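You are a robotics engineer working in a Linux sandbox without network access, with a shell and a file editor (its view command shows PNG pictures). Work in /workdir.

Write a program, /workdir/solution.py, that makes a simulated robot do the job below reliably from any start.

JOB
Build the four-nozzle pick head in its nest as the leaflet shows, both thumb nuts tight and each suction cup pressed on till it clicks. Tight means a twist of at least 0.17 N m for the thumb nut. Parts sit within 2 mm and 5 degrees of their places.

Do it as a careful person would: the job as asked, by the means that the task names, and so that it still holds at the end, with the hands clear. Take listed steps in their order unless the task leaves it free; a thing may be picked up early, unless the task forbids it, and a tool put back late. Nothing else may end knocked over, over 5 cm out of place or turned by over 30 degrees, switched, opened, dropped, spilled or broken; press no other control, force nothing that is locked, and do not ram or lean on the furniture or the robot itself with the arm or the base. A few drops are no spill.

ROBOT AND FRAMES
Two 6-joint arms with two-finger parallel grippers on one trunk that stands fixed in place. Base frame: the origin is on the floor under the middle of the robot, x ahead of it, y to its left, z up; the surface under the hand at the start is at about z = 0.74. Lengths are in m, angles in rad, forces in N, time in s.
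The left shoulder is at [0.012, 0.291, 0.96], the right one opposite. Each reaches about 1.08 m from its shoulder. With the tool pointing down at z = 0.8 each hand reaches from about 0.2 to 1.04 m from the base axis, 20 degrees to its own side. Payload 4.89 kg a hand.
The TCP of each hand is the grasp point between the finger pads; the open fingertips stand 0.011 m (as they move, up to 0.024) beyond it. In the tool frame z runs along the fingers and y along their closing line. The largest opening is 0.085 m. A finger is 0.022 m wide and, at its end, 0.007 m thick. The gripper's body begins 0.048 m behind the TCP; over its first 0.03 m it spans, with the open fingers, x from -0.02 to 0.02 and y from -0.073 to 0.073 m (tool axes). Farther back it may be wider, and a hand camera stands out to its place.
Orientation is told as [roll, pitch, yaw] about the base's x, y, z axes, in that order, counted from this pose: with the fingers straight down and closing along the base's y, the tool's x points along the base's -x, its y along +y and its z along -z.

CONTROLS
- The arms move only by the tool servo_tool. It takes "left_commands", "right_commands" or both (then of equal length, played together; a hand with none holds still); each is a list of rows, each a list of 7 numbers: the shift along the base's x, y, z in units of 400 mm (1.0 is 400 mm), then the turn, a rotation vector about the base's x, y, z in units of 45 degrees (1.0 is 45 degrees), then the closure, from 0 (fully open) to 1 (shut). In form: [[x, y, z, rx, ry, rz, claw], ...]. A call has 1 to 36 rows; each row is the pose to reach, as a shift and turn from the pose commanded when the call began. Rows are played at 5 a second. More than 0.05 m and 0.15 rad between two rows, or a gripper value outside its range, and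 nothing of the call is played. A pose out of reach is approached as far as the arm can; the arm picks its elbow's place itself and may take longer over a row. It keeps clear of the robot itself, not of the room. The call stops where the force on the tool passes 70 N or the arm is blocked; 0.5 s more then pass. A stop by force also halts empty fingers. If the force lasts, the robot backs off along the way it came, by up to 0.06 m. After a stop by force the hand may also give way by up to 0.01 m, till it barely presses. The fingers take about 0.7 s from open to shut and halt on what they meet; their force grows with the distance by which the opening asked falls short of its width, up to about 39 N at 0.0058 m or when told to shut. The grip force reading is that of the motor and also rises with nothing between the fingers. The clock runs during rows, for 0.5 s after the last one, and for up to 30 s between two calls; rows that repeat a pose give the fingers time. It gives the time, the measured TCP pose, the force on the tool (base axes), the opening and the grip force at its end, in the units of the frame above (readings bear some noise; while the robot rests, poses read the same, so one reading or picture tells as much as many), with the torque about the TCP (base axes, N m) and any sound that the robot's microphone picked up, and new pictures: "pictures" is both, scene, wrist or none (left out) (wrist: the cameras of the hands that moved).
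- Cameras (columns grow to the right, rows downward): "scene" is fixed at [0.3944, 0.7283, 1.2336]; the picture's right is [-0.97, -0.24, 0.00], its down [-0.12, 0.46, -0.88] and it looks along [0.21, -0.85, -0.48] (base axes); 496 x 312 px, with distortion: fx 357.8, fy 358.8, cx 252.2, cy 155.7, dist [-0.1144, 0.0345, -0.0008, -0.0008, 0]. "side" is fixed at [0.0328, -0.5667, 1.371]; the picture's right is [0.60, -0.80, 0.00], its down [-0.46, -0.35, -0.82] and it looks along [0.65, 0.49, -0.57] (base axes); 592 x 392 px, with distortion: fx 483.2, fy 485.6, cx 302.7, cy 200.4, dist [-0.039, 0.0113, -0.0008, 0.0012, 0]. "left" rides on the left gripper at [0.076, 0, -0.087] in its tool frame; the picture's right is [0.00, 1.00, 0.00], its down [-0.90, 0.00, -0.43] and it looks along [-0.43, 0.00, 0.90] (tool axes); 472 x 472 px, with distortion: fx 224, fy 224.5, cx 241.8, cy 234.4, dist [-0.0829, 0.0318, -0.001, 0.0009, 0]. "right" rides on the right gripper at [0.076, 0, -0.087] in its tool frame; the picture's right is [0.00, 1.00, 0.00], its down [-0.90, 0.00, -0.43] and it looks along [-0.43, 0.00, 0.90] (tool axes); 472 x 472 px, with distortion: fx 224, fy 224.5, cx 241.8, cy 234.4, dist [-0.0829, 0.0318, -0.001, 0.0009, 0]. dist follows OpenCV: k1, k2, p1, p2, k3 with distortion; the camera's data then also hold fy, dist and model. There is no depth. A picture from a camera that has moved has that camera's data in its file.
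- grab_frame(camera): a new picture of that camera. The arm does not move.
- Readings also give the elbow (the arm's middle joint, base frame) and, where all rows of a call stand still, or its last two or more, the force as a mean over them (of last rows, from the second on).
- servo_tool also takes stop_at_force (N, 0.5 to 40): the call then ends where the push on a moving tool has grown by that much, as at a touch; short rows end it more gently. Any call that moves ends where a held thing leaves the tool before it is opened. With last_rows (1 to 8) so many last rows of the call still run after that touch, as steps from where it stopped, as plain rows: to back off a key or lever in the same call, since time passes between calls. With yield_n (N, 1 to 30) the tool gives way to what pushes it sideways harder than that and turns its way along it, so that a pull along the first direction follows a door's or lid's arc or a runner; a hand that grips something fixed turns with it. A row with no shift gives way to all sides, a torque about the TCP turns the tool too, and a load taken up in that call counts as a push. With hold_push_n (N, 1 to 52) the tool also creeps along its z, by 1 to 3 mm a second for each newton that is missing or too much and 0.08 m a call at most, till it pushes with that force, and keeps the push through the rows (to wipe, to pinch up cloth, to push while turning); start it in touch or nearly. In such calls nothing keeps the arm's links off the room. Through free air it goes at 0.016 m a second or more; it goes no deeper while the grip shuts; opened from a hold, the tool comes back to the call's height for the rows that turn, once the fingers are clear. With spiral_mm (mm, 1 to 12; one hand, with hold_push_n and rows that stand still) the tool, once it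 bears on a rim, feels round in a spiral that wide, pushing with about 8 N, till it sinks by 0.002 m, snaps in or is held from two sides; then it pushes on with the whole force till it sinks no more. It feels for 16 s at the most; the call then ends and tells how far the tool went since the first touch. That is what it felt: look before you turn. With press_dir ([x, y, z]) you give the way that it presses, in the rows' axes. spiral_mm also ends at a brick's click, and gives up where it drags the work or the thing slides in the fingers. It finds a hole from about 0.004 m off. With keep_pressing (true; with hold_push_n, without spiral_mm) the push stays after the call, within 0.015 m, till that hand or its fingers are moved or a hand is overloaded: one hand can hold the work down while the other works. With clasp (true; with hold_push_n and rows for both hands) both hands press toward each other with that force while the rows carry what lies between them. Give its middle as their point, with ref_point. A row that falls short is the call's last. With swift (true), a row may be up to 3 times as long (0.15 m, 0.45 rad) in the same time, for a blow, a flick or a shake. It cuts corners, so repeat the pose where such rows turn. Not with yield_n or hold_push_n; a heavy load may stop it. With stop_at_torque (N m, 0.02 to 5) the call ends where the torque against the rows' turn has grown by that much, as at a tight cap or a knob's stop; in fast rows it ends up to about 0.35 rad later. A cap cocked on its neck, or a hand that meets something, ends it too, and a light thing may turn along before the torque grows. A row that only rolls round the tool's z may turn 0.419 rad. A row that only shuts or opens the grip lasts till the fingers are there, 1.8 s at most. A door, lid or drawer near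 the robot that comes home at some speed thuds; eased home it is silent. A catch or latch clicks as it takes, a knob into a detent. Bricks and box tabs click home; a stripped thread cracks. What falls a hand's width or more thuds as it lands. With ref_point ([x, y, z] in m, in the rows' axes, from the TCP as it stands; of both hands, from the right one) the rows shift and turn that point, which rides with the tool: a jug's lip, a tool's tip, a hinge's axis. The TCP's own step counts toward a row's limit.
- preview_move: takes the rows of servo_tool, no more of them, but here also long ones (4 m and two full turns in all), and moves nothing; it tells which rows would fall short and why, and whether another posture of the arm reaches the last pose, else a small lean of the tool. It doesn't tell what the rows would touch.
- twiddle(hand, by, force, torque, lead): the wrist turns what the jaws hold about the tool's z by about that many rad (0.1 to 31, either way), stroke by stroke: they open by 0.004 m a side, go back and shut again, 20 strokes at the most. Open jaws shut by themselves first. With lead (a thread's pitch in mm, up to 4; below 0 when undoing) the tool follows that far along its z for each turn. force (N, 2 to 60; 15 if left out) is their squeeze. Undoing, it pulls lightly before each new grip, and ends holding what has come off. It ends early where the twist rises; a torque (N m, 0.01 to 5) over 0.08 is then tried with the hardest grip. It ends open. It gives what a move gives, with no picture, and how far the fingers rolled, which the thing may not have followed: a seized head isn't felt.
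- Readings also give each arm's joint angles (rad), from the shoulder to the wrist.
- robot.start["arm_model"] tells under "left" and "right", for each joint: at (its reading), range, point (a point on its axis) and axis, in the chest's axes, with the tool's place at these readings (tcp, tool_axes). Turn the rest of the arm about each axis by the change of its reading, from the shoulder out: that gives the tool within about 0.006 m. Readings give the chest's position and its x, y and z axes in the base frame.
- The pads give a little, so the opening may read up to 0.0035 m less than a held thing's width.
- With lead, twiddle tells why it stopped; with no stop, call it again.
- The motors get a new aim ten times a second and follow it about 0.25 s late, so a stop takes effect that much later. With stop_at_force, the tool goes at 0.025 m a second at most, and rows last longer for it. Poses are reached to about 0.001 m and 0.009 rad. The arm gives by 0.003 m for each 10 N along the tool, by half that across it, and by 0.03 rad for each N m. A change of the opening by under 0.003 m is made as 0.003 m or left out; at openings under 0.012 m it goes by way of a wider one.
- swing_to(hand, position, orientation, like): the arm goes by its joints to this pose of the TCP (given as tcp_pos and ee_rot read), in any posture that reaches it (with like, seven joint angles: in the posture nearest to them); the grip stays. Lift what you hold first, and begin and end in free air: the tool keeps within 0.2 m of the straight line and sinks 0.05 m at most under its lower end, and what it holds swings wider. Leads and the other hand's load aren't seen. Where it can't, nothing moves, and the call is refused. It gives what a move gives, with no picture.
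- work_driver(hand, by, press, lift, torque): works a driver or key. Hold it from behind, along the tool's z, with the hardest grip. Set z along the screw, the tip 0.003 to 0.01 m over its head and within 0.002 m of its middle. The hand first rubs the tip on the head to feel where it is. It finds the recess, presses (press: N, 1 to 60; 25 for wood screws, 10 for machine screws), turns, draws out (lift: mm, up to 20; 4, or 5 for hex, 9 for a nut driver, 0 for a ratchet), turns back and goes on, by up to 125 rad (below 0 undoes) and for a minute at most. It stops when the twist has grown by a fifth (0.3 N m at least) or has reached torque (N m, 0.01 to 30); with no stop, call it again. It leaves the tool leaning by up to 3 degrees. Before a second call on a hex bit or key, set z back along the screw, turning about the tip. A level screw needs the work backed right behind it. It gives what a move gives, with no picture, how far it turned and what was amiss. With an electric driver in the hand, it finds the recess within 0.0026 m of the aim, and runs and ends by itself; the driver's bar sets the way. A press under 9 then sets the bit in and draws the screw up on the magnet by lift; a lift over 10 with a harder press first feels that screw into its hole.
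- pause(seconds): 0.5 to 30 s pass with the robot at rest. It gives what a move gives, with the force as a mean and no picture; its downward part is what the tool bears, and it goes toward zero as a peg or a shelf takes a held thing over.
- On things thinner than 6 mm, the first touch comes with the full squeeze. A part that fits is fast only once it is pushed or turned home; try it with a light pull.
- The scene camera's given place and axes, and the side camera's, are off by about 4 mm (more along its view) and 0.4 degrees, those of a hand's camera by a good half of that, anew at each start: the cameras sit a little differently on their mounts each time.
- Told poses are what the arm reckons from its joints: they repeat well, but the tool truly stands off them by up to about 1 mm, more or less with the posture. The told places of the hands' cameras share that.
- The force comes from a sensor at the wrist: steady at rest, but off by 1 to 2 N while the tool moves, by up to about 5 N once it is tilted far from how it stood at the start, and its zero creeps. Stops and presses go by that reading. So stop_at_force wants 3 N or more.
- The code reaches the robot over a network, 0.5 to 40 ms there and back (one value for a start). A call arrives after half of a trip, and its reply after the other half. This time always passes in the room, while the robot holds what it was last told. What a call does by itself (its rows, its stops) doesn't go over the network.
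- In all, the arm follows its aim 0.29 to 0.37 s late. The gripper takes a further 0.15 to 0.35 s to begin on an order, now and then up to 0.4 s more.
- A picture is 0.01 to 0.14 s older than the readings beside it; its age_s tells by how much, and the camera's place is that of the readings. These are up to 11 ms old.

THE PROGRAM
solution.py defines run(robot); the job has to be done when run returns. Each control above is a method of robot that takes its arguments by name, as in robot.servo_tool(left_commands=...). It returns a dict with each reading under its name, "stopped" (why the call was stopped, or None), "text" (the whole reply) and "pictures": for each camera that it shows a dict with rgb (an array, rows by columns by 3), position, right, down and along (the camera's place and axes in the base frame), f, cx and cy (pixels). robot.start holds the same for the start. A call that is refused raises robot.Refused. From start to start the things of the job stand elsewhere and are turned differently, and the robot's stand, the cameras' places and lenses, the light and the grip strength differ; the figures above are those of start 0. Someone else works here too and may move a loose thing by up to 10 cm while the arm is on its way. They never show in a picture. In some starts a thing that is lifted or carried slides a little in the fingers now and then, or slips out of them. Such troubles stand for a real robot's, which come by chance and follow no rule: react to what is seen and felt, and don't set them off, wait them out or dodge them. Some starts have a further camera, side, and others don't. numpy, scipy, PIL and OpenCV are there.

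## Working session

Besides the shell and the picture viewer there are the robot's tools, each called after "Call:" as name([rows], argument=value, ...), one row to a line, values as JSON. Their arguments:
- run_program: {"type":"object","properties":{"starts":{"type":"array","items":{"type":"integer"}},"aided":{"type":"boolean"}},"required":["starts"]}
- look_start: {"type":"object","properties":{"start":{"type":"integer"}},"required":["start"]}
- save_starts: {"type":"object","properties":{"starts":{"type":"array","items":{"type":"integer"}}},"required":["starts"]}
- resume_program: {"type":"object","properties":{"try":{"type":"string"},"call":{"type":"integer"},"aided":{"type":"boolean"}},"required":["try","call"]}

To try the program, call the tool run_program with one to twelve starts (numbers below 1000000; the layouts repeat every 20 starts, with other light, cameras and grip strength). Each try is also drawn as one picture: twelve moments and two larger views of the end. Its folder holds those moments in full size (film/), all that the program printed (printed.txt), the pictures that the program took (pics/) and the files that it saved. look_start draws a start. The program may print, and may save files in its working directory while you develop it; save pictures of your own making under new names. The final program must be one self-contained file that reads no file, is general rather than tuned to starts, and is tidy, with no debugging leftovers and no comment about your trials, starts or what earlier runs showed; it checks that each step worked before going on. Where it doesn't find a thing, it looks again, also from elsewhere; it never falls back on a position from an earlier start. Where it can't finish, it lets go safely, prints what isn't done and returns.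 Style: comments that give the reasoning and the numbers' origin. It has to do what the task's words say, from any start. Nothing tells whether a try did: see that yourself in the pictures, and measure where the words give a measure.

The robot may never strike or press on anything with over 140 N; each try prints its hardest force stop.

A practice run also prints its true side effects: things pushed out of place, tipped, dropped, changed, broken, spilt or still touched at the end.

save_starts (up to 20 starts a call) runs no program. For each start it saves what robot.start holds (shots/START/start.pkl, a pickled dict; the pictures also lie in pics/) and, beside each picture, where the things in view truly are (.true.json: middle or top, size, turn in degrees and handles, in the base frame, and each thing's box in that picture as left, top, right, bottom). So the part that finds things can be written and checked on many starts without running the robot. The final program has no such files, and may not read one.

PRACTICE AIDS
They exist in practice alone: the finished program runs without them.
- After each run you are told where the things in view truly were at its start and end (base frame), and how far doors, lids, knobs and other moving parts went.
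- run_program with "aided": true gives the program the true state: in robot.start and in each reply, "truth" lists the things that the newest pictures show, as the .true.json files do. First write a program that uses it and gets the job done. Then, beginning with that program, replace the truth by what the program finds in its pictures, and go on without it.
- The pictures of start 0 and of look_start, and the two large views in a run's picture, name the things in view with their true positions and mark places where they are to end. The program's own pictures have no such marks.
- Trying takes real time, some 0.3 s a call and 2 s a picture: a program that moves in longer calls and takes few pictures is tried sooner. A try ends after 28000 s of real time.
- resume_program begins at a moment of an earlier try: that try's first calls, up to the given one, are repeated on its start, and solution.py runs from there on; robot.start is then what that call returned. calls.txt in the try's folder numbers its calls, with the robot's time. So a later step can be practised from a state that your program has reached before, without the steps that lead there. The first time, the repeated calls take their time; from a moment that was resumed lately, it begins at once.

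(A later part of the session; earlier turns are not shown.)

Call:
run_program(starts=[0,1,2,3,4,5,6,8,11,14,15,16])

```text
start 0: the program ran to its end; ended at 61 s after 49 calls; force stops 0; side effects: none; picture: runs/006_start0/film.png
truly, at the start (base frame, m): manifold block middle [0.701, -0.218, 0.777], turned 92.0 degrees; guide bush middle [0.446, -0.06, 0.761], turned -105.0 degrees; nozzle shaft middle [0.706, 0.21, 0.777], turned -83.0 degrees; guide bush middle [0.601, -0.132, 0.758], turned -90.0 degrees; nozzle shaft middle [0.711, 0.168, 0.777], turned -83.0 degrees; guide bush middle [0.659, 0.308, 0.753], turned -163.0 degrees; nozzle shaft middle [0.716, 0.127, 0.777], turned -83.0 degrees; guide bush middle [0.602, -0.026, 0.758], turned -88.0 degrees; nozzle shaft middle [0.721, 0.085, 0.777], turned -83.0 degrees; spacer sleeve middle [0.457, -0.209, 0.757], turned -48.0 degrees; spacer sleeve middle [0.737, -0.082, 0.757], turned -39.0 degrees; keeper bar middle [0.43, -0.07, 0.744], turned -145.0 degrees; suction cup middle [0.592, -0.223, 0.76], turned -5.0 degrees; suction cup middle [0.527, -0.23, 0.751], turned 167.0 degrees; suction cup middle [0.76, -0.214, 0.751], turned 105.0 degrees; suction cup middle [0.751, -0.16, 0.751], turned 62.0 degrees
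truly, at the end (base frame, m): manifold block middle [0.701, -0.218, 0.777], turned 92.0 degrees; guide bush middle [0.446, -0.06, 0.761], turned -105.0 degrees; nozzle shaft middle [0.706, 0.21, 0.777], turned -83.0 degrees; guide bush middle [0.601, -0.132, 0.758], turned -90.0 degrees; nozzle shaft middle [0.711, 0.168, 0.777], turned -83.0 degrees; guide bush middle [0.659, 0.308, 0.753], turned -163.0 degrees; nozzle shaft middle [0.716, 0.127, 0.777], turned -83.0 degrees; guide bush middle [0.602, -0.026, 0.758], turned -88.0 degrees; nozzle shaft middle [0.721, 0.085, 0.777], turned -83.0 degrees; spacer sleeve middle [0.457, -0.209, 0.757], turned -48.0 degrees; spacer sleeve middle [0.737, -0.082, 0.757], turned -39.0 degrees; keeper bar middle [0.43, -0.07, 0.744], turned -145.0 degrees; suction cup middle [0.592, -0.223, 0.76], turned -5.0 degrees; suction cup middle [0.527, -0.23, 0.751], turned 167.0 degrees; suction cup middle [0.76, -0.214, 0.751], turned 105.0 degrees; suction cup middle [0.751, -0.16, 0.751], turned 62.0 degrees
nest [ 0.608 -0.064  0.75 ]
60.5

start 1: the program ran to its end; ended at 58 s after 50 calls; force stops 0; side effects: none; picture: runs/006_start1/film.png
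truly, at the start (base frame, m): manifold block middle [0.722, 0.112, 0.777], turned 68.0 degrees; guide bush middle [0.537, 0.278, 0.753], turned -136.0 degrees; nozzle shaft middle [0.631, 0.335, 0.777], turned -90.0 degrees; guide bush middle [0.651, 0.089, 0.748], turned -93.0 degrees; nozzle shaft middle [0.631, 0.293, 0.777], turned -90.0 degrees; guide bush middle [0.437, 0.116, 0.753], turned 54.0 degrees; nozzle shaft middle [0.631, 0.251, 0.777], turned -90.0 degrees; guide bush middle [0.612, -0.172, 0.758], turned 131.0 degrees; nozzle shaft middle [0.631, 0.209, 0.777], turned -90.0 degrees; spacer sleeve middle [0.537, 0.13, 0.757], turned -152.0 degrees; spacer sleeve middle [0.378, -0.116, 0.757], turned 22.0 degrees; keeper bar middle [0.511, 0.268, 0.744], turned 79.0 degrees; suction cup middle [0.608, 0.048, 0.761], turned -169.0 degrees; suction cup middle [0.532, -0.055, 0.751], turned 46.0 degrees; suction cup middle [0.425, 0.015, 0.751], turned -61.0 degrees; suction cup middle [0.661, -0.153, 0.747], turned -76.0 degrees
truly, at the end (base frame, m): manifold block middle [0.722, 0.112, 0.777], turned 68.0 degrees; guide bush middle [0.537, 0.278, 0.753], turned -136.0 degrees; nozzle shaft middle [0.631, 0.335, 0.777], turned -90.0 degrees; guide bush middle [0.651, 0.089, 0.748], turned -93.0 degrees; nozzle shaft middle [0.631, 0.293, 0.777], turned -90.0 degrees; guide bush middle [0.437, 0.116, 0.753], turned 54.0 degrees; nozzle shaft middle [0.631, 0.251, 0.777], turned -90.0 degrees; guide bush middle [0.612, -0.172, 0.758], turned 131.0 degrees; nozzle shaft middle [0.631, 0.209, 0.777], turned -90.0 degrees; spacer sleeve middle [0.537, 0.13, 0.757], turned -152.0 degrees; spacer sleeve middle [0.378, -0.116, 0.757], turned 22.0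 degrees; keeper bar middle [0.511, 0.268, 0.744], turned 79.0 degrees; suction cup middle [0.608, 0.048, 0.761], turned -169.0 degrees; suction cup middle [0.532, -0.055, 0.751], turned 46.0 degrees; suction cup middle [0.425, 0.015, 0.751], turned -61.0 degrees; suction cup middle [0.661, -0.153, 0.747], turned -76.0 degrees
nest [0.608 0.034 0.75 ]
58.1

start 2: the program ran to its end; ended at 57 s after 48 calls; force stops 0; side effects: none; picture: runs/006_start2/film.png
truly, at the start (base frame, m): manifold block middle [0.774, 0.022, 0.777], turned 110.0 degrees; guide bush middle [0.747, 0.311, 0.753], turned 179.0 degrees; nozzle shaft middle [0.642, 0.329, 0.777], turned -88.0 degrees; guide bush middle [0.483, 0.119, 0.753], turned -76.0 degrees; nozzle shaft middle [0.643, 0.288, 0.777], turned -88.0 degrees; guide bush middle [0.519, 0.272, 0.753], turned 117.0 degrees; nozzle shaft middle [0.644, 0.246, 0.777], turned -88.0 degrees; guide bush middle [0.658, 0.384, 0.753], turned 73.0 degrees; nozzle shaft middle [0.646, 0.204, 0.777], turned -88.0 degrees; spacer sleeve middle [0.492, -0.342, 0.757], turned 65.0 degrees; spacer sleeve middle [0.819, -0.189, 0.757], turned 39.0 degrees; keeper bar middle [0.499, -0.068, 0.744], turned 165.0 degrees; suction cup middle [0.78, -0.31, 0.751], turned -20.0 degrees; suction cup middle [0.576, -0.005, 0.751], turned 133.0 degrees; suction cup middle [0.605, 0.048, 0.748], turned 88.0 degrees; suction cup middle [0.535, 0.04, 0.751], turned -174.0 degrees
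truly, at the end (base frame, m): manifold block middle [0.774, 0.022, 0.777], turned 110.0 degrees; guide bush middle [0.747, 0.311, 0.753], turned 179.0 degrees; nozzle shaft middle [0.642, 0.329, 0.777], turned -88.0 degrees; guide bush middle [0.483, 0.119, 0.753], turned -76.0 degrees; nozzle shaft middle [0.643, 0.288, 0.777], turned -88.0 degrees; guide bush middle [0.519, 0.272, 0.753], turned 117.0 degrees; nozzle shaft middle [0.644, 0.246, 0.777], turned -88.0 degrees; guide bush middle [0.658, 0.384, 0.753], turned 73.0 degrees; nozzle shaft middle [0.646, 0.204, 0.777], turned -88.0 degrees; spacer sleeve middle [0.492, -0.342, 0.757], turned 65.0 degrees; spacer sleeve middle [0.819, -0.189, 0.757], turned 39.0 degrees; keeper bar middle [0.499, -0.068, 0.744], turned 165.0 degrees; suction cup middle [0.78, -0.31, 0.751], turned -20.0 degrees; suction cup middle [0.576, -0.005, 0.751], turned 133.0 degrees; suction cup middle [0.605, 0.048, 0.748], turned 88.0 degrees; suction cup middle [0.535, 0.04, 0.751], turned -174.0 degrees
nest [0.658 0.036 0.75 ]
57.4

start 3: the program ran to its end; ended at 57 s after 50 calls; force stops 0; side effects: none; picture: runs/006_start3/film.png
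truly, at the start (base frame, m): manifold block middle [0.74, 0.018, 0.777], turned -82.0 degrees; guide bush middle [0.549, 0.372, 0.753], turned -23.0 degrees; nozzle shaft middle [0.521, 0.206, 0.777], turned -95.0 degrees; guide bush middle [0.684, 0.111, 0.753], turned -71.0 degrees; nozzle shaft middle [0.518, 0.164, 0.777], turned -95.0 degrees; guide bush middle [0.463, 0.038, 0.748], turned 167.0 degrees; nozzle shaft middle [0.515, 0.122, 0.777], turned -95.0 degrees; guide bush middle [0.679, 0.365, 0.753], turned 149.0 degrees; nozzle shaft middle [0.511, 0.08, 0.777], turned -95.0 degrees; spacer sleeve middle [0.654, 0.059, 0.747], turned 93.0 degrees; spacer sleeve middle [0.567, -0.191, 0.767], turned 148.0 degrees; keeper bar middle [0.418, -0.197, 0.744], turned 78.0 degrees; suction cup middle [0.407, -0.246, 0.759], turned -91.0 degrees; suction cup middle [0.392, -0.338, 0.751], turned -147.0 degrees; suction cup middle [0.658, -0.379, 0.751], turned -165.0 degrees; suction cup middle [0.575, -0.12, 0.761], turned 24.0 degrees
truly, at the end (base frame, m): manifold block middle [0.74, 0.018, 0.777], turned -82.0 degrees; guide bush middle [0.549, 0.372, 0.753], turned -23.0 degrees; nozzle shaft middle [0.521, 0.206, 0.777], turned -95.0 degrees; guide bush middle [0.684, 0.111, 0.753], turned -71.0 degrees; nozzle shaft middle [0.518, 0.164, 0.777], turned -95.0 degrees; guide bush middle [0.463, 0.038, 0.748], turned 167.0 degrees; nozzle shaft middle [0.515, 0.122, 0.777], turned -95.0 degrees; guide bush middle [0.679, 0.365, 0.753], turned 149.0 degrees; nozzle shaft middle [0.511, 0.08, 0.777], turned -95.0 degrees; spacer sleeve middle [0.654, 0.059, 0.747], turned 93.0 degrees; spacer sleeve middle [0.567, -0.191, 0.767], turned 148.0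 degrees; keeper bar middle [0.418, -0.197, 0.744], turned 78.0 degrees; suction cup middle [0.407, -0.246, 0.759], turned -91.0 degrees; suction cup middle [0.392, -0.338, 0.751], turned -147.0 degrees; suction cup middle [0.658, -0.379, 0.751], turned -165.0 degrees; suction cup middle [0.575, -0.12, 0.761], turned 24.0 degrees
nest [ 0.61  -0.012  0.75 ]
57.2

start 4: the program ran to its end; ended at 60 s after 50 calls; force stops 0; side effects: none; picture: runs/006_start4/film.png
truly, at the start (base frame, m): manifold block middle [0.724, 0.021, 0.777], turned 112.0 degrees; guide bush middle [0.707, 0.206, 0.753], turned -179.0 degrees; nozzle shaft middle [0.631, 0.285, 0.777], turned -90.0 degrees; guide bush middle [0.6, 0.024, 0.763], turned -86.0 degrees; nozzle shaft middle [0.631, 0.243, 0.777], turned -90.0 degrees; guide bush middle [0.447, 0.065, 0.748], turned 11.0 degrees; nozzle shaft middle [0.631, 0.201, 0.777], turned -90.0 degrees; guide bush middle [0.674, 0.27, 0.753], turned -171.0 degrees; nozzle shaft middle [0.631, 0.159, 0.777], turned -90.0 degrees; spacer sleeve middle [0.717, -0.359, 0.757], turned 98.0 degrees; spacer sleeve middle [0.745, -0.108, 0.757], turned 83.0 degrees; keeper bar middle [0.423, 0.166, 0.744], turned 101.0 degrees; suction cup middle [0.457, -0.08, 0.751], turned -129.0 degrees; suction cup middle [0.674, -0.167, 0.747], turned -89.0 degrees; suction cup middle [0.398, -0.099, 0.751], turned 110.0 degrees; suction cup middle [0.682, -0.236, 0.751], turned -50.0 degrees
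truly, at the end (base frame, m): manifold block middle [0.724, 0.021, 0.777], turned 112.0 degrees; guide bush middle [0.707, 0.206, 0.753], turned -179.0 degrees; nozzle shaft middle [0.631, 0.285, 0.777], turned -90.0 degrees; guide bush middle [0.6, 0.024, 0.763], turned -86.0 degrees; nozzle shaft middle [0.631, 0.243, 0.777], turned -90.0 degrees; guide bush middle [0.447, 0.065, 0.748], turned 11.0 degrees; nozzle shaft middle [0.631, 0.201, 0.777], turned -90.0 degrees; guide bush middle [0.674, 0.27, 0.753], turned -171.0 degrees; nozzle shaft middle [0.631, 0.159, 0.777], turned -90.0 degrees; spacer sleeve middle [0.717, -0.359, 0.757], turned 98.0 degrees; spacer sleeve middle [0.745, -0.108, 0.757], turned 83.0 degrees; keeper bar middle [0.423, 0.166, 0.744], turned 101.0 degrees; suction cup middle [0.457, -0.08, 0.751], turned -129.0 degrees; suction cup middle [0.674, -0.167, 0.747], turned -89.0 degrees; suction cup middle [0.398, -0.099, 0.751], turned 110.0 degrees; suction cup middle [0.682, -0.236, 0.751], turned -50.0 degrees
nest [ 0.608 -0.012  0.75 ]
59.8

start 5: the program ran to its end; ended at 60 s after 49 calls; force stops 0; side effects: none; picture: runs/006_start5/film.png
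truly, at the start (base frame, m): manifold block middle [0.828, -0.111, 0.777], turned 82.0 degrees; guide bush middle [0.592, -0.035, 0.753], turned 33.0 degrees; nozzle shaft middle [0.684, 0.167, 0.777], turned -119.0 degrees; guide bush middle [0.534, -0.097, 0.753], turned 63.0 degrees; nozzle shaft middle [0.663, 0.13, 0.777], turned -119.0 degrees; guide bush middle [0.704, -0.083, 0.763], turned 135.0 degrees; nozzle shaft middle [0.643, 0.093, 0.777], turned -119.0 degrees; guide bush middle [0.859, 0.089, 0.753], turned 98.0 degrees; nozzle shaft middle [0.622, 0.057, 0.777], turned -119.0 degrees; spacer sleeve middle [0.57, -0.297, 0.757], turned 21.0 degrees; spacer sleeve middle [0.489, -0.286, 0.747], turned -82.0 degrees; keeper bar middle [0.521, -0.287, 0.744], turned -84.0 degrees; suction cup middle [0.577, -0.088, 0.751], turned 137.0 degrees; suction cup middle [0.617, -0.254, 0.751], turned 39.0 degrees; suction cup middle [0.841, 0.038, 0.751], turned -129.0 degrees; suction cup middle [0.705, -0.263, 0.76], turned 123.0 degrees
truly, at the end (base frame, m): manifold block middle [0.828, -0.111, 0.777], turned 82.0 degrees; guide bush middle [0.592, -0.035, 0.753], turned 33.0 degrees; nozzle shaft middle [0.684, 0.167, 0.777], turned -119.0 degrees; guide bush middle [0.534, -0.097, 0.753], turned 63.0 degrees; nozzle shaft middle [0.663, 0.13, 0.777], turned -119.0 degrees; guide bush middle [0.704, -0.083, 0.763], turned 135.0 degrees; nozzle shaft middle [0.643, 0.093, 0.777], turned -119.0 degrees; guide bush middle [0.859, 0.089, 0.753], turned 98.0 degrees; nozzle shaft middle [0.622, 0.057, 0.777], turned -119.0 degrees; spacer sleeve middle [0.57, -0.297, 0.757], turned 21.0 degrees; spacer sleeve middle [0.489, -0.286, 0.747], turned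 -82.0 degrees; keeper bar middle [0.521, -0.287, 0.744], turned -84.0 degrees; suction cup middle [0.577, -0.088, 0.751], turned 137.0 degrees; suction cup middle [0.617, -0.254, 0.751], turned 39.0 degrees; suction cup middle [0.841, 0.038, 0.751], turned -129.0 degrees; suction cup middle [0.705, -0.263, 0.76], turned 123.0 degrees
nest [ 0.706 -0.054  0.75 ]
59.8

start 6: the program ran to its end; ended at 55 s after 49 calls; force stops 0; side effects: none; picture: runs/006_start6/film.png
truly, at the start (base frame, m): manifold block middle [0.73, 0.006, 0.777], turned -89.0 degrees; guide bush middle [0.57, 0.098, 0.748], turned -87.0 degrees; nozzle shaft middle [0.661, 0.247, 0.777], turned -87.0 degrees; guide bush middle [0.523, 0.045, 0.753], turned -90.0 degrees; nozzle shaft middle [0.664, 0.205, 0.777], turned -87.0 degrees; guide bush middle [0.5, -0.075, 0.753], turned -24.0 degrees; nozzle shaft middle [0.666, 0.163, 0.777], turned -87.0 degrees; guide bush middle [0.741, 0.208, 0.753], turned -165.0 degrees; nozzle shaft middle [0.668, 0.121, 0.777], turned -87.0 degrees; spacer sleeve middle [0.596, -0.285, 0.767], turned -49.0 degrees; spacer sleeve middle [0.662, -0.218, 0.757], turned -127.0 degrees; keeper bar middle [0.523, 0.185, 0.744], turned 98.0 degrees; suction cup middle [0.451, -0.118, 0.751], turned -96.0 degrees; suction cup middle [0.529, 0.007, 0.751], turned -96.0 degrees; suction cup middle [0.492, -0.116, 0.751], turned -128.0 degrees; suction cup middle [0.432, -0.169, 0.751], turned -47.0 degrees
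truly, at the end (base frame, m): manifold block middle [0.73, 0.006, 0.777], turned -89.0 degrees; guide bush middle [0.57, 0.098, 0.748], turned -87.0 degrees; nozzle shaft middle [0.661, 0.247, 0.777], turned -87.0 degrees; guide bush middle [0.523, 0.045, 0.753], turned -90.0 degrees; nozzle shaft middle [0.664, 0.205, 0.777], turned -87.0 degrees; guide bush middle [0.5, -0.075, 0.753], turned -24.0 degrees; nozzle shaft middle [0.666, 0.163, 0.777], turned -87.0 degrees; guide bush middle [0.741, 0.208, 0.753], turned -165.0 degrees; nozzle shaft middle [0.668, 0.121, 0.777], turned -87.0 degrees; spacer sleeve middle [0.596, -0.285, 0.767], turned -49.0 degrees; spacer sleeve middle [0.662, -0.218, 0.757], turned -127.0 degrees; keeper bar middle [0.523, 0.185, 0.744], turned 98.0 degrees; suction cup middle [0.451, -0.118, 0.751], turned -96.0 degrees; suction cup middle [0.529, 0.007, 0.751], turned -96.0 degrees; suction cup middle [0.492, -0.116, 0.751], turned -128.0 degrees; suction cup middle [0.432, -0.169, 0.751], turned -47.0 degrees
nest [ 0.61 -0.06  0.75]
55.1

start 8: the program ran to its end; ended at 59 s after 48 calls; force stops 0; side effects: none; picture: runs/006_start8/film.png
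truly, at the start (base frame, m): manifold block middle [0.773, -0.149, 0.777], turned 111.0 degrees; guide bush middle [0.527, 0.163, 0.748], turned 11.0 degrees; nozzle shaft middle [0.63, 0.341, 0.777], turned -94.0 degrees; guide bush middle [0.765, 0.08, 0.753], turned -100.0 degrees; nozzle shaft middle [0.627, 0.3, 0.777], turned -94.0 degrees; guide bush middle [0.589, 0.424, 0.753], turned 59.0 degrees; nozzle shaft middle [0.624, 0.258, 0.777], turned -94.0 degrees; guide bush middle [0.737, 0.191, 0.753], turned -110.0 degrees; nozzle shaft middle [0.622, 0.216, 0.777], turned -94.0 degrees; spacer sleeve middle [0.528, -0.18, 0.757], turned 2.0 degrees; spacer sleeve middle [0.516, 0.008, 0.757], turned -134.0 degrees; keeper bar middle [0.49, 0.074, 0.744], turned -126.0 degrees; suction cup middle [0.774, -0.352, 0.751], turned -88.0 degrees; suction cup middle [0.505, -0.079, 0.751], turned -105.0 degrees; suction cup middle [0.504, 0.093, 0.759], turned -172.0 degrees; suction cup middle [0.654, -0.223, 0.76], turned -56.0 degrees
truly, at the end (base frame, m): manifold block middle [0.773, -0.149, 0.777], turned 111.0 degrees; guide bush middle [0.527, 0.163, 0.748], turned 11.0 degrees; nozzle shaft middle [0.63, 0.341, 0.777], turned -94.0 degrees; guide bush middle [0.765, 0.08, 0.753], turned -100.0 degrees; nozzle shaft middle [0.627, 0.3, 0.777], turned -94.0 degrees; guide bush middle [0.589, 0.424, 0.753], turned 59.0 degrees; nozzle shaft middle [0.624, 0.258, 0.777], turned -94.0 degrees; guide bush middle [0.737, 0.191, 0.753], turned -110.0 degrees; nozzle shaft middle [0.622, 0.216, 0.777], turned -94.0 degrees; spacer sleeve middle [0.528, -0.18, 0.757], turned 2.0 degrees; spacer sleeve middle [0.516, 0.008, 0.757], turned -134.0 degrees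; keeper bar middle [0.49, 0.074, 0.744], turned -126.0 degrees; suction cup middle [0.774, -0.352, 0.751], turned -88.0 degrees; suction cup middle [0.505, -0.079, 0.751], turned -105.0 degrees; suction cup middle [0.504, 0.093, 0.759], turned -172.0 degrees; suction cup middle [0.654, -0.223, 0.76], turned -56.0 degrees
nest [0.654 0.04  0.75 ]
59.0

start 11: the program ran to its end; ended at 58 s after 48 calls; force stops 0; side effects: none; picture: runs/006_start11/film.png
truly, at the start (base frame, m): manifold block middle [0.846, 0.023, 0.777], turned 89.0 degrees; guide bush middle [0.793, 0.063, 0.753], turned 74.0 degrees; nozzle shaft middle [0.808, 0.391, 0.777], turned -97.0 degrees; guide bush middle [0.87, 0.235, 0.753], turned -22.0 degrees; nozzle shaft middle [0.802, 0.35, 0.777], turned -97.0 degrees; guide bush middle [0.655, 0.116, 0.753], turned -115.0 degrees; nozzle shaft middle [0.797, 0.308, 0.777], turned -97.0 degrees; guide bush middle [0.623, -0.053, 0.753], turned 74.0 degrees; nozzle shaft middle [0.792, 0.266, 0.777], turned -97.0 degrees; spacer sleeve middle [0.844, 0.148, 0.757], turned 173.0 degrees; spacer sleeve middle [0.615, 0.133, 0.757], turned 33.0 degrees; keeper bar middle [0.534, 0.237, 0.744], turned 110.0 degrees; suction cup middle [0.925, -0.148, 0.751], turned 127.0 degrees; suction cup middle [0.715, -0.221, 0.76], turned -41.0 degrees; suction cup middle [0.859, -0.134, 0.751], turned -87.0 degrees; suction cup middle [0.648, 0.044, 0.751], turned -15.0 degrees
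truly, at the end (base frame, m): manifold block middle [0.846, 0.023, 0.777], turned 89.0 degrees; guide bush middle [0.793, 0.063, 0.753], turned 74.0 degrees; nozzle shaft middle [0.808, 0.391, 0.777], turned -97.0 degrees; guide bush middle [0.87, 0.235, 0.753], turned -22.0 degrees; nozzle shaft middle [0.802, 0.35, 0.777], turned -97.0 degrees; guide bush middle [0.655, 0.116, 0.753], turned -115.0 degrees; nozzle shaft middle [0.797, 0.308, 0.777], turned -97.0 degrees; guide bush middle [0.623, -0.053, 0.753], turned 74.0 degrees; nozzle shaft middle [0.792, 0.266, 0.777], turned -97.0 degrees; spacer sleeve middle [0.844, 0.148, 0.757], turned 173.0 degrees; spacer sleeve middle [0.615, 0.133, 0.757], turned 33.0 degrees; keeper bar middle [0.534, 0.237, 0.744], turned 110.0 degrees; suction cup middle [0.925, -0.148, 0.751], turned 127.0 degrees; suction cup middle [0.715, -0.221, 0.76], turned -41.0 degrees; suction cup middle [0.859, -0.134, 0.751], turned -87.0 degrees; suction cup middle [0.648, 0.044, 0.751], turned -15.0 degrees
nest [0.75  0.086 0.75 ]
58.5

start 14: the program ran to its end; ended at 60 s after 50 calls; force stops 0; side effects: none; picture: runs/006_start14/film.png
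truly, at the start (base frame, m): manifold block middle [0.786, -0.044, 0.777], turned -89.0 degrees; guide bush middle [0.725, 0.108, 0.753], turned -167.0 degrees; nozzle shaft middle [0.687, 0.309, 0.777], turned -79.0 degrees; guide bush middle [0.715, 0.364, 0.753], turned 124.0 degrees; nozzle shaft middle [0.695, 0.268, 0.777], turned -79.0 degrees; guide bush middle [0.578, 0.117, 0.753], turned -159.0 degrees; nozzle shaft middle [0.703, 0.227, 0.777], turned -79.0 degrees; guide bush middle [0.651, -0.035, 0.758], turned -89.0 degrees; nozzle shaft middle [0.711, 0.186, 0.777], turned -79.0 degrees; spacer sleeve middle [0.536, -0.086, 0.757], turned -167.0 degrees; spacer sleeve middle [0.728, -0.011, 0.757], turned 46.0 degrees; keeper bar middle [0.414, 0.082, 0.744], turned -116.0 degrees; suction cup middle [0.661, 0.045, 0.761], turned 56.0 degrees; suction cup middle [0.548, -0.123, 0.751], turned 152.0 degrees; suction cup middle [0.758, -0.262, 0.751], turned 93.0 degrees; suction cup middle [0.521, 0.075, 0.751], turned 156.0 degrees
truly, at the end (base frame, m): manifold block middle [0.786, -0.044, 0.777], turned -89.0 degrees; guide bush middle [0.725, 0.108, 0.753], turned -167.0 degrees; nozzle shaft middle [0.687, 0.309, 0.777], turned -79.0 degrees; guide bush middle [0.715, 0.364, 0.753], turned 124.0 degrees; nozzle shaft middle [0.695, 0.268, 0.777], turned -79.0 degrees; guide bush middle [0.578, 0.117, 0.753], turned -159.0 degrees; nozzle shaft middle [0.703, 0.227, 0.777], turned -79.0 degrees; guide bush middle [0.651, -0.035, 0.758], turned -89.0 degrees; nozzle shaft middle [0.711, 0.186, 0.777], turned -79.0 degrees; spacer sleeve middle [0.536, -0.086, 0.757], turned -167.0 degrees; spacer sleeve middle [0.728, -0.011, 0.757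], turned 46.0 degrees; keeper bar middle [0.414, 0.082, 0.744], turned -116.0 degrees; suction cup middle [0.661, 0.045, 0.761], turned 56.0 degrees; suction cup middle [0.548, -0.123, 0.751], turned 152.0 degrees; suction cup middle [0.758, -0.262, 0.751], turned 93.0 degrees; suction cup middle [0.521, 0.075, 0.751], turned 156.0 degrees
nest [ 0.66  -0.012  0.75 ]
59.8

start 15: the program ran to its end; ended at 62 s after 50 calls; force stops 0; side effects: none; picture: runs/006_start15/film.png
truly, at the start (base frame, m): manifold block middle [0.747, 0.1, 0.777], turned -96.0 degrees; guide bush middle [0.622, 0.431, 0.753], turned 17.0 degrees; nozzle shaft middle [0.53, 0.372, 0.777], turned -62.0 degrees; guide bush middle [0.69, 0.201, 0.753], turned -160.0 degrees; nozzle shaft middle [0.55, 0.335, 0.777], turned -62.0 degrees; guide bush middle [0.424, -0.015, 0.753], turned -102.0 degrees; nozzle shaft middle [0.569, 0.298, 0.777], turned -62.0 degrees; guide bush middle [0.59, -0.087, 0.758], turned 5.0 degrees; nozzle shaft middle [0.589, 0.261, 0.777], turned -62.0 degrees; spacer sleeve middle [0.522, 0.084, 0.757], turned 21.0 degrees; spacer sleeve middle [0.488, -0.349, 0.757], turned 59.0 degrees; keeper bar middle [0.418, -0.092, 0.744], turned -122.0 degrees; suction cup middle [0.552, -0.302, 0.751], turned 162.0 degrees; suction cup middle [0.653, 0.015, 0.747], turned -87.0 degrees; suction cup middle [0.604, -0.145, 0.76], turned 159.0 degrees; suction cup middle [0.74, -0.08, 0.751], turned -145.0 degrees
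truly, at the end (base frame, m): manifold block middle [0.747, 0.1, 0.777], turned -96.0 degrees; guide bush middle [0.622, 0.431, 0.753], turned 17.0 degrees; nozzle shaft middle [0.53, 0.372, 0.777], turned -62.0 degrees; guide bush middle [0.69, 0.201, 0.753], turned -160.0 degrees; nozzle shaft middle [0.55, 0.335, 0.777], turned -62.0 degrees; guide bush middle [0.424, -0.015, 0.753], turned -102.0 degrees; nozzle shaft middle [0.569, 0.298, 0.777], turned -62.0 degrees; guide bush middle [0.59, -0.087, 0.758], turned 5.0 degrees; nozzle shaft middle [0.589, 0.261, 0.777], turned -62.0 degrees; spacer sleeve middle [0.522, 0.084, 0.757], turned 21.0 degrees; spacer sleeve middle [0.488, -0.349, 0.757], turned 59.0 degrees; keeper bar middle [0.418, -0.092, 0.744], turned -122.0 degrees; suction cup middle [0.552, -0.302, 0.751], turned 162.0 degrees; suction cup middle [0.653, 0.015, 0.747], turned -87.0 degrees; suction cup middle [0.604, -0.145, 0.76], turned 159.0 degrees; suction cup middle [0.74, -0.08, 0.751], turned -145.0 degrees
nest [0.608 0.038 0.75 ]
61.9

start 16: the program ran to its end; ended at 62 s after 50 calls; force stops 0; side effects: none; picture: runs/006_start16/film.png
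truly, at the start (base frame, m): manifold block middle [0.849, -0.074, 0.777], turned -86.0 degrees; guide bush middle [0.811, 0.249, 0.753], turned 137.0 degrees; nozzle shaft middle [0.781, 0.185, 0.777], turned -90.0 degrees; guide bush middle [0.746, -0.002, 0.763], turned -169.0 degrees; nozzle shaft middle [0.781, 0.143, 0.777], turned -90.0 degrees; guide bush middle [0.689, 0.174, 0.753], turned 12.0 degrees; nozzle shaft middle [0.781, 0.101, 0.777], turned -90.0 degrees; guide bush middle [0.823, 0.209, 0.753], turned 77.0 degrees; nozzle shaft middle [0.781, 0.059, 0.777], turned -90.0 degrees; spacer sleeve middle [0.854, -0.405, 0.757], turned -133.0 degrees; spacer sleeve middle [0.84, -0.496, 0.757], turned -5.0 degrees; keeper bar middle [0.599, -0.094, 0.744], turned 169.0 degrees; suction cup middle [0.625, -0.181, 0.751], turned -77.0 degrees; suction cup middle [0.581, -0.339, 0.751], turned 10.0 degrees; suction cup middle [0.916, -0.428, 0.751], turned -147.0 degrees; suction cup middle [0.829, -0.455, 0.751], turned 30.0 degrees
truly, at the end (base frame, m): manifold block middle [0.849, -0.074, 0.777], turned -86.0 degrees; guide bush middle [0.811, 0.249, 0.753], turned 137.0 degrees; nozzle shaft middle [0.781, 0.185, 0.777], turned -90.0 degrees; guide bush middle [0.746, -0.002, 0.763], turned -169.0 degrees; nozzle shaft middle [0.781, 0.143, 0.777], turned -90.0 degrees; guide bush middle [0.689, 0.174, 0.753], turned 12.0 degrees; nozzle shaft middle [0.781, 0.101, 0.777], turned -90.0 degrees; guide bush middle [0.823, 0.209, 0.753], turned 77.0 degrees; nozzle shaft middle [0.781, 0.059, 0.777], turned -90.0 degrees; spacer sleeve middle [0.854, -0.405, 0.757], turned -133.0 degrees; spacer sleeve middle [0.84, -0.496, 0.757], turned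 -5.0 degrees; keeper bar middle [0.599, -0.094, 0.744], turned 169.0 degrees; suction cup middle [0.625, -0.181, 0.751], turned -77.0 degrees; suction cup middle [0.581, -0.339, 0.751], turned 10.0 degrees; suction cup middle [0.916, -0.428, 0.751], turned -147.0 degrees; suction cup middle [0.829, -0.455, 0.751], turned 30.0 degrees
nest [ 0.752 -0.114  0.75 ]
61.8
```

```bash
cd /workdir; ls runs
```

```text
002_start0
003_start0
004_start0
005_start0
006_start0
006_start1
006_start11
006_start14
006_start15
006_start16
006_start2
006_start3
006_start4
006_start5
006_start6
006_start8
```

```bash
cd /workdir && ls && wc -l src/*.py *.py
```

```text
devlib.py
dump.py
exp1.py
exp2.py
exp3.py
meas.py
mont.py
pics
runs
shots
solution.py
src
start0
t1.py
t2.py
t3.py
t4.py
t5.py
t6.py
v
    6 src/00_head.py
  208 src/10_arm.py
  102 src/20_view.py
   37 src/base0.py
   16 src/dev_hook.py
    7 devlib.py
   11 dump.py
   29 exp1.py
   24 exp2.py
   30 exp3.py
   58 meas.py
   20 mont.py
  362 solution.py
   25 t1.py
   18 t2.py
   26 t3.py
   13 t4.py
   26 t5.py
    7 t6.py
 1025 total
```

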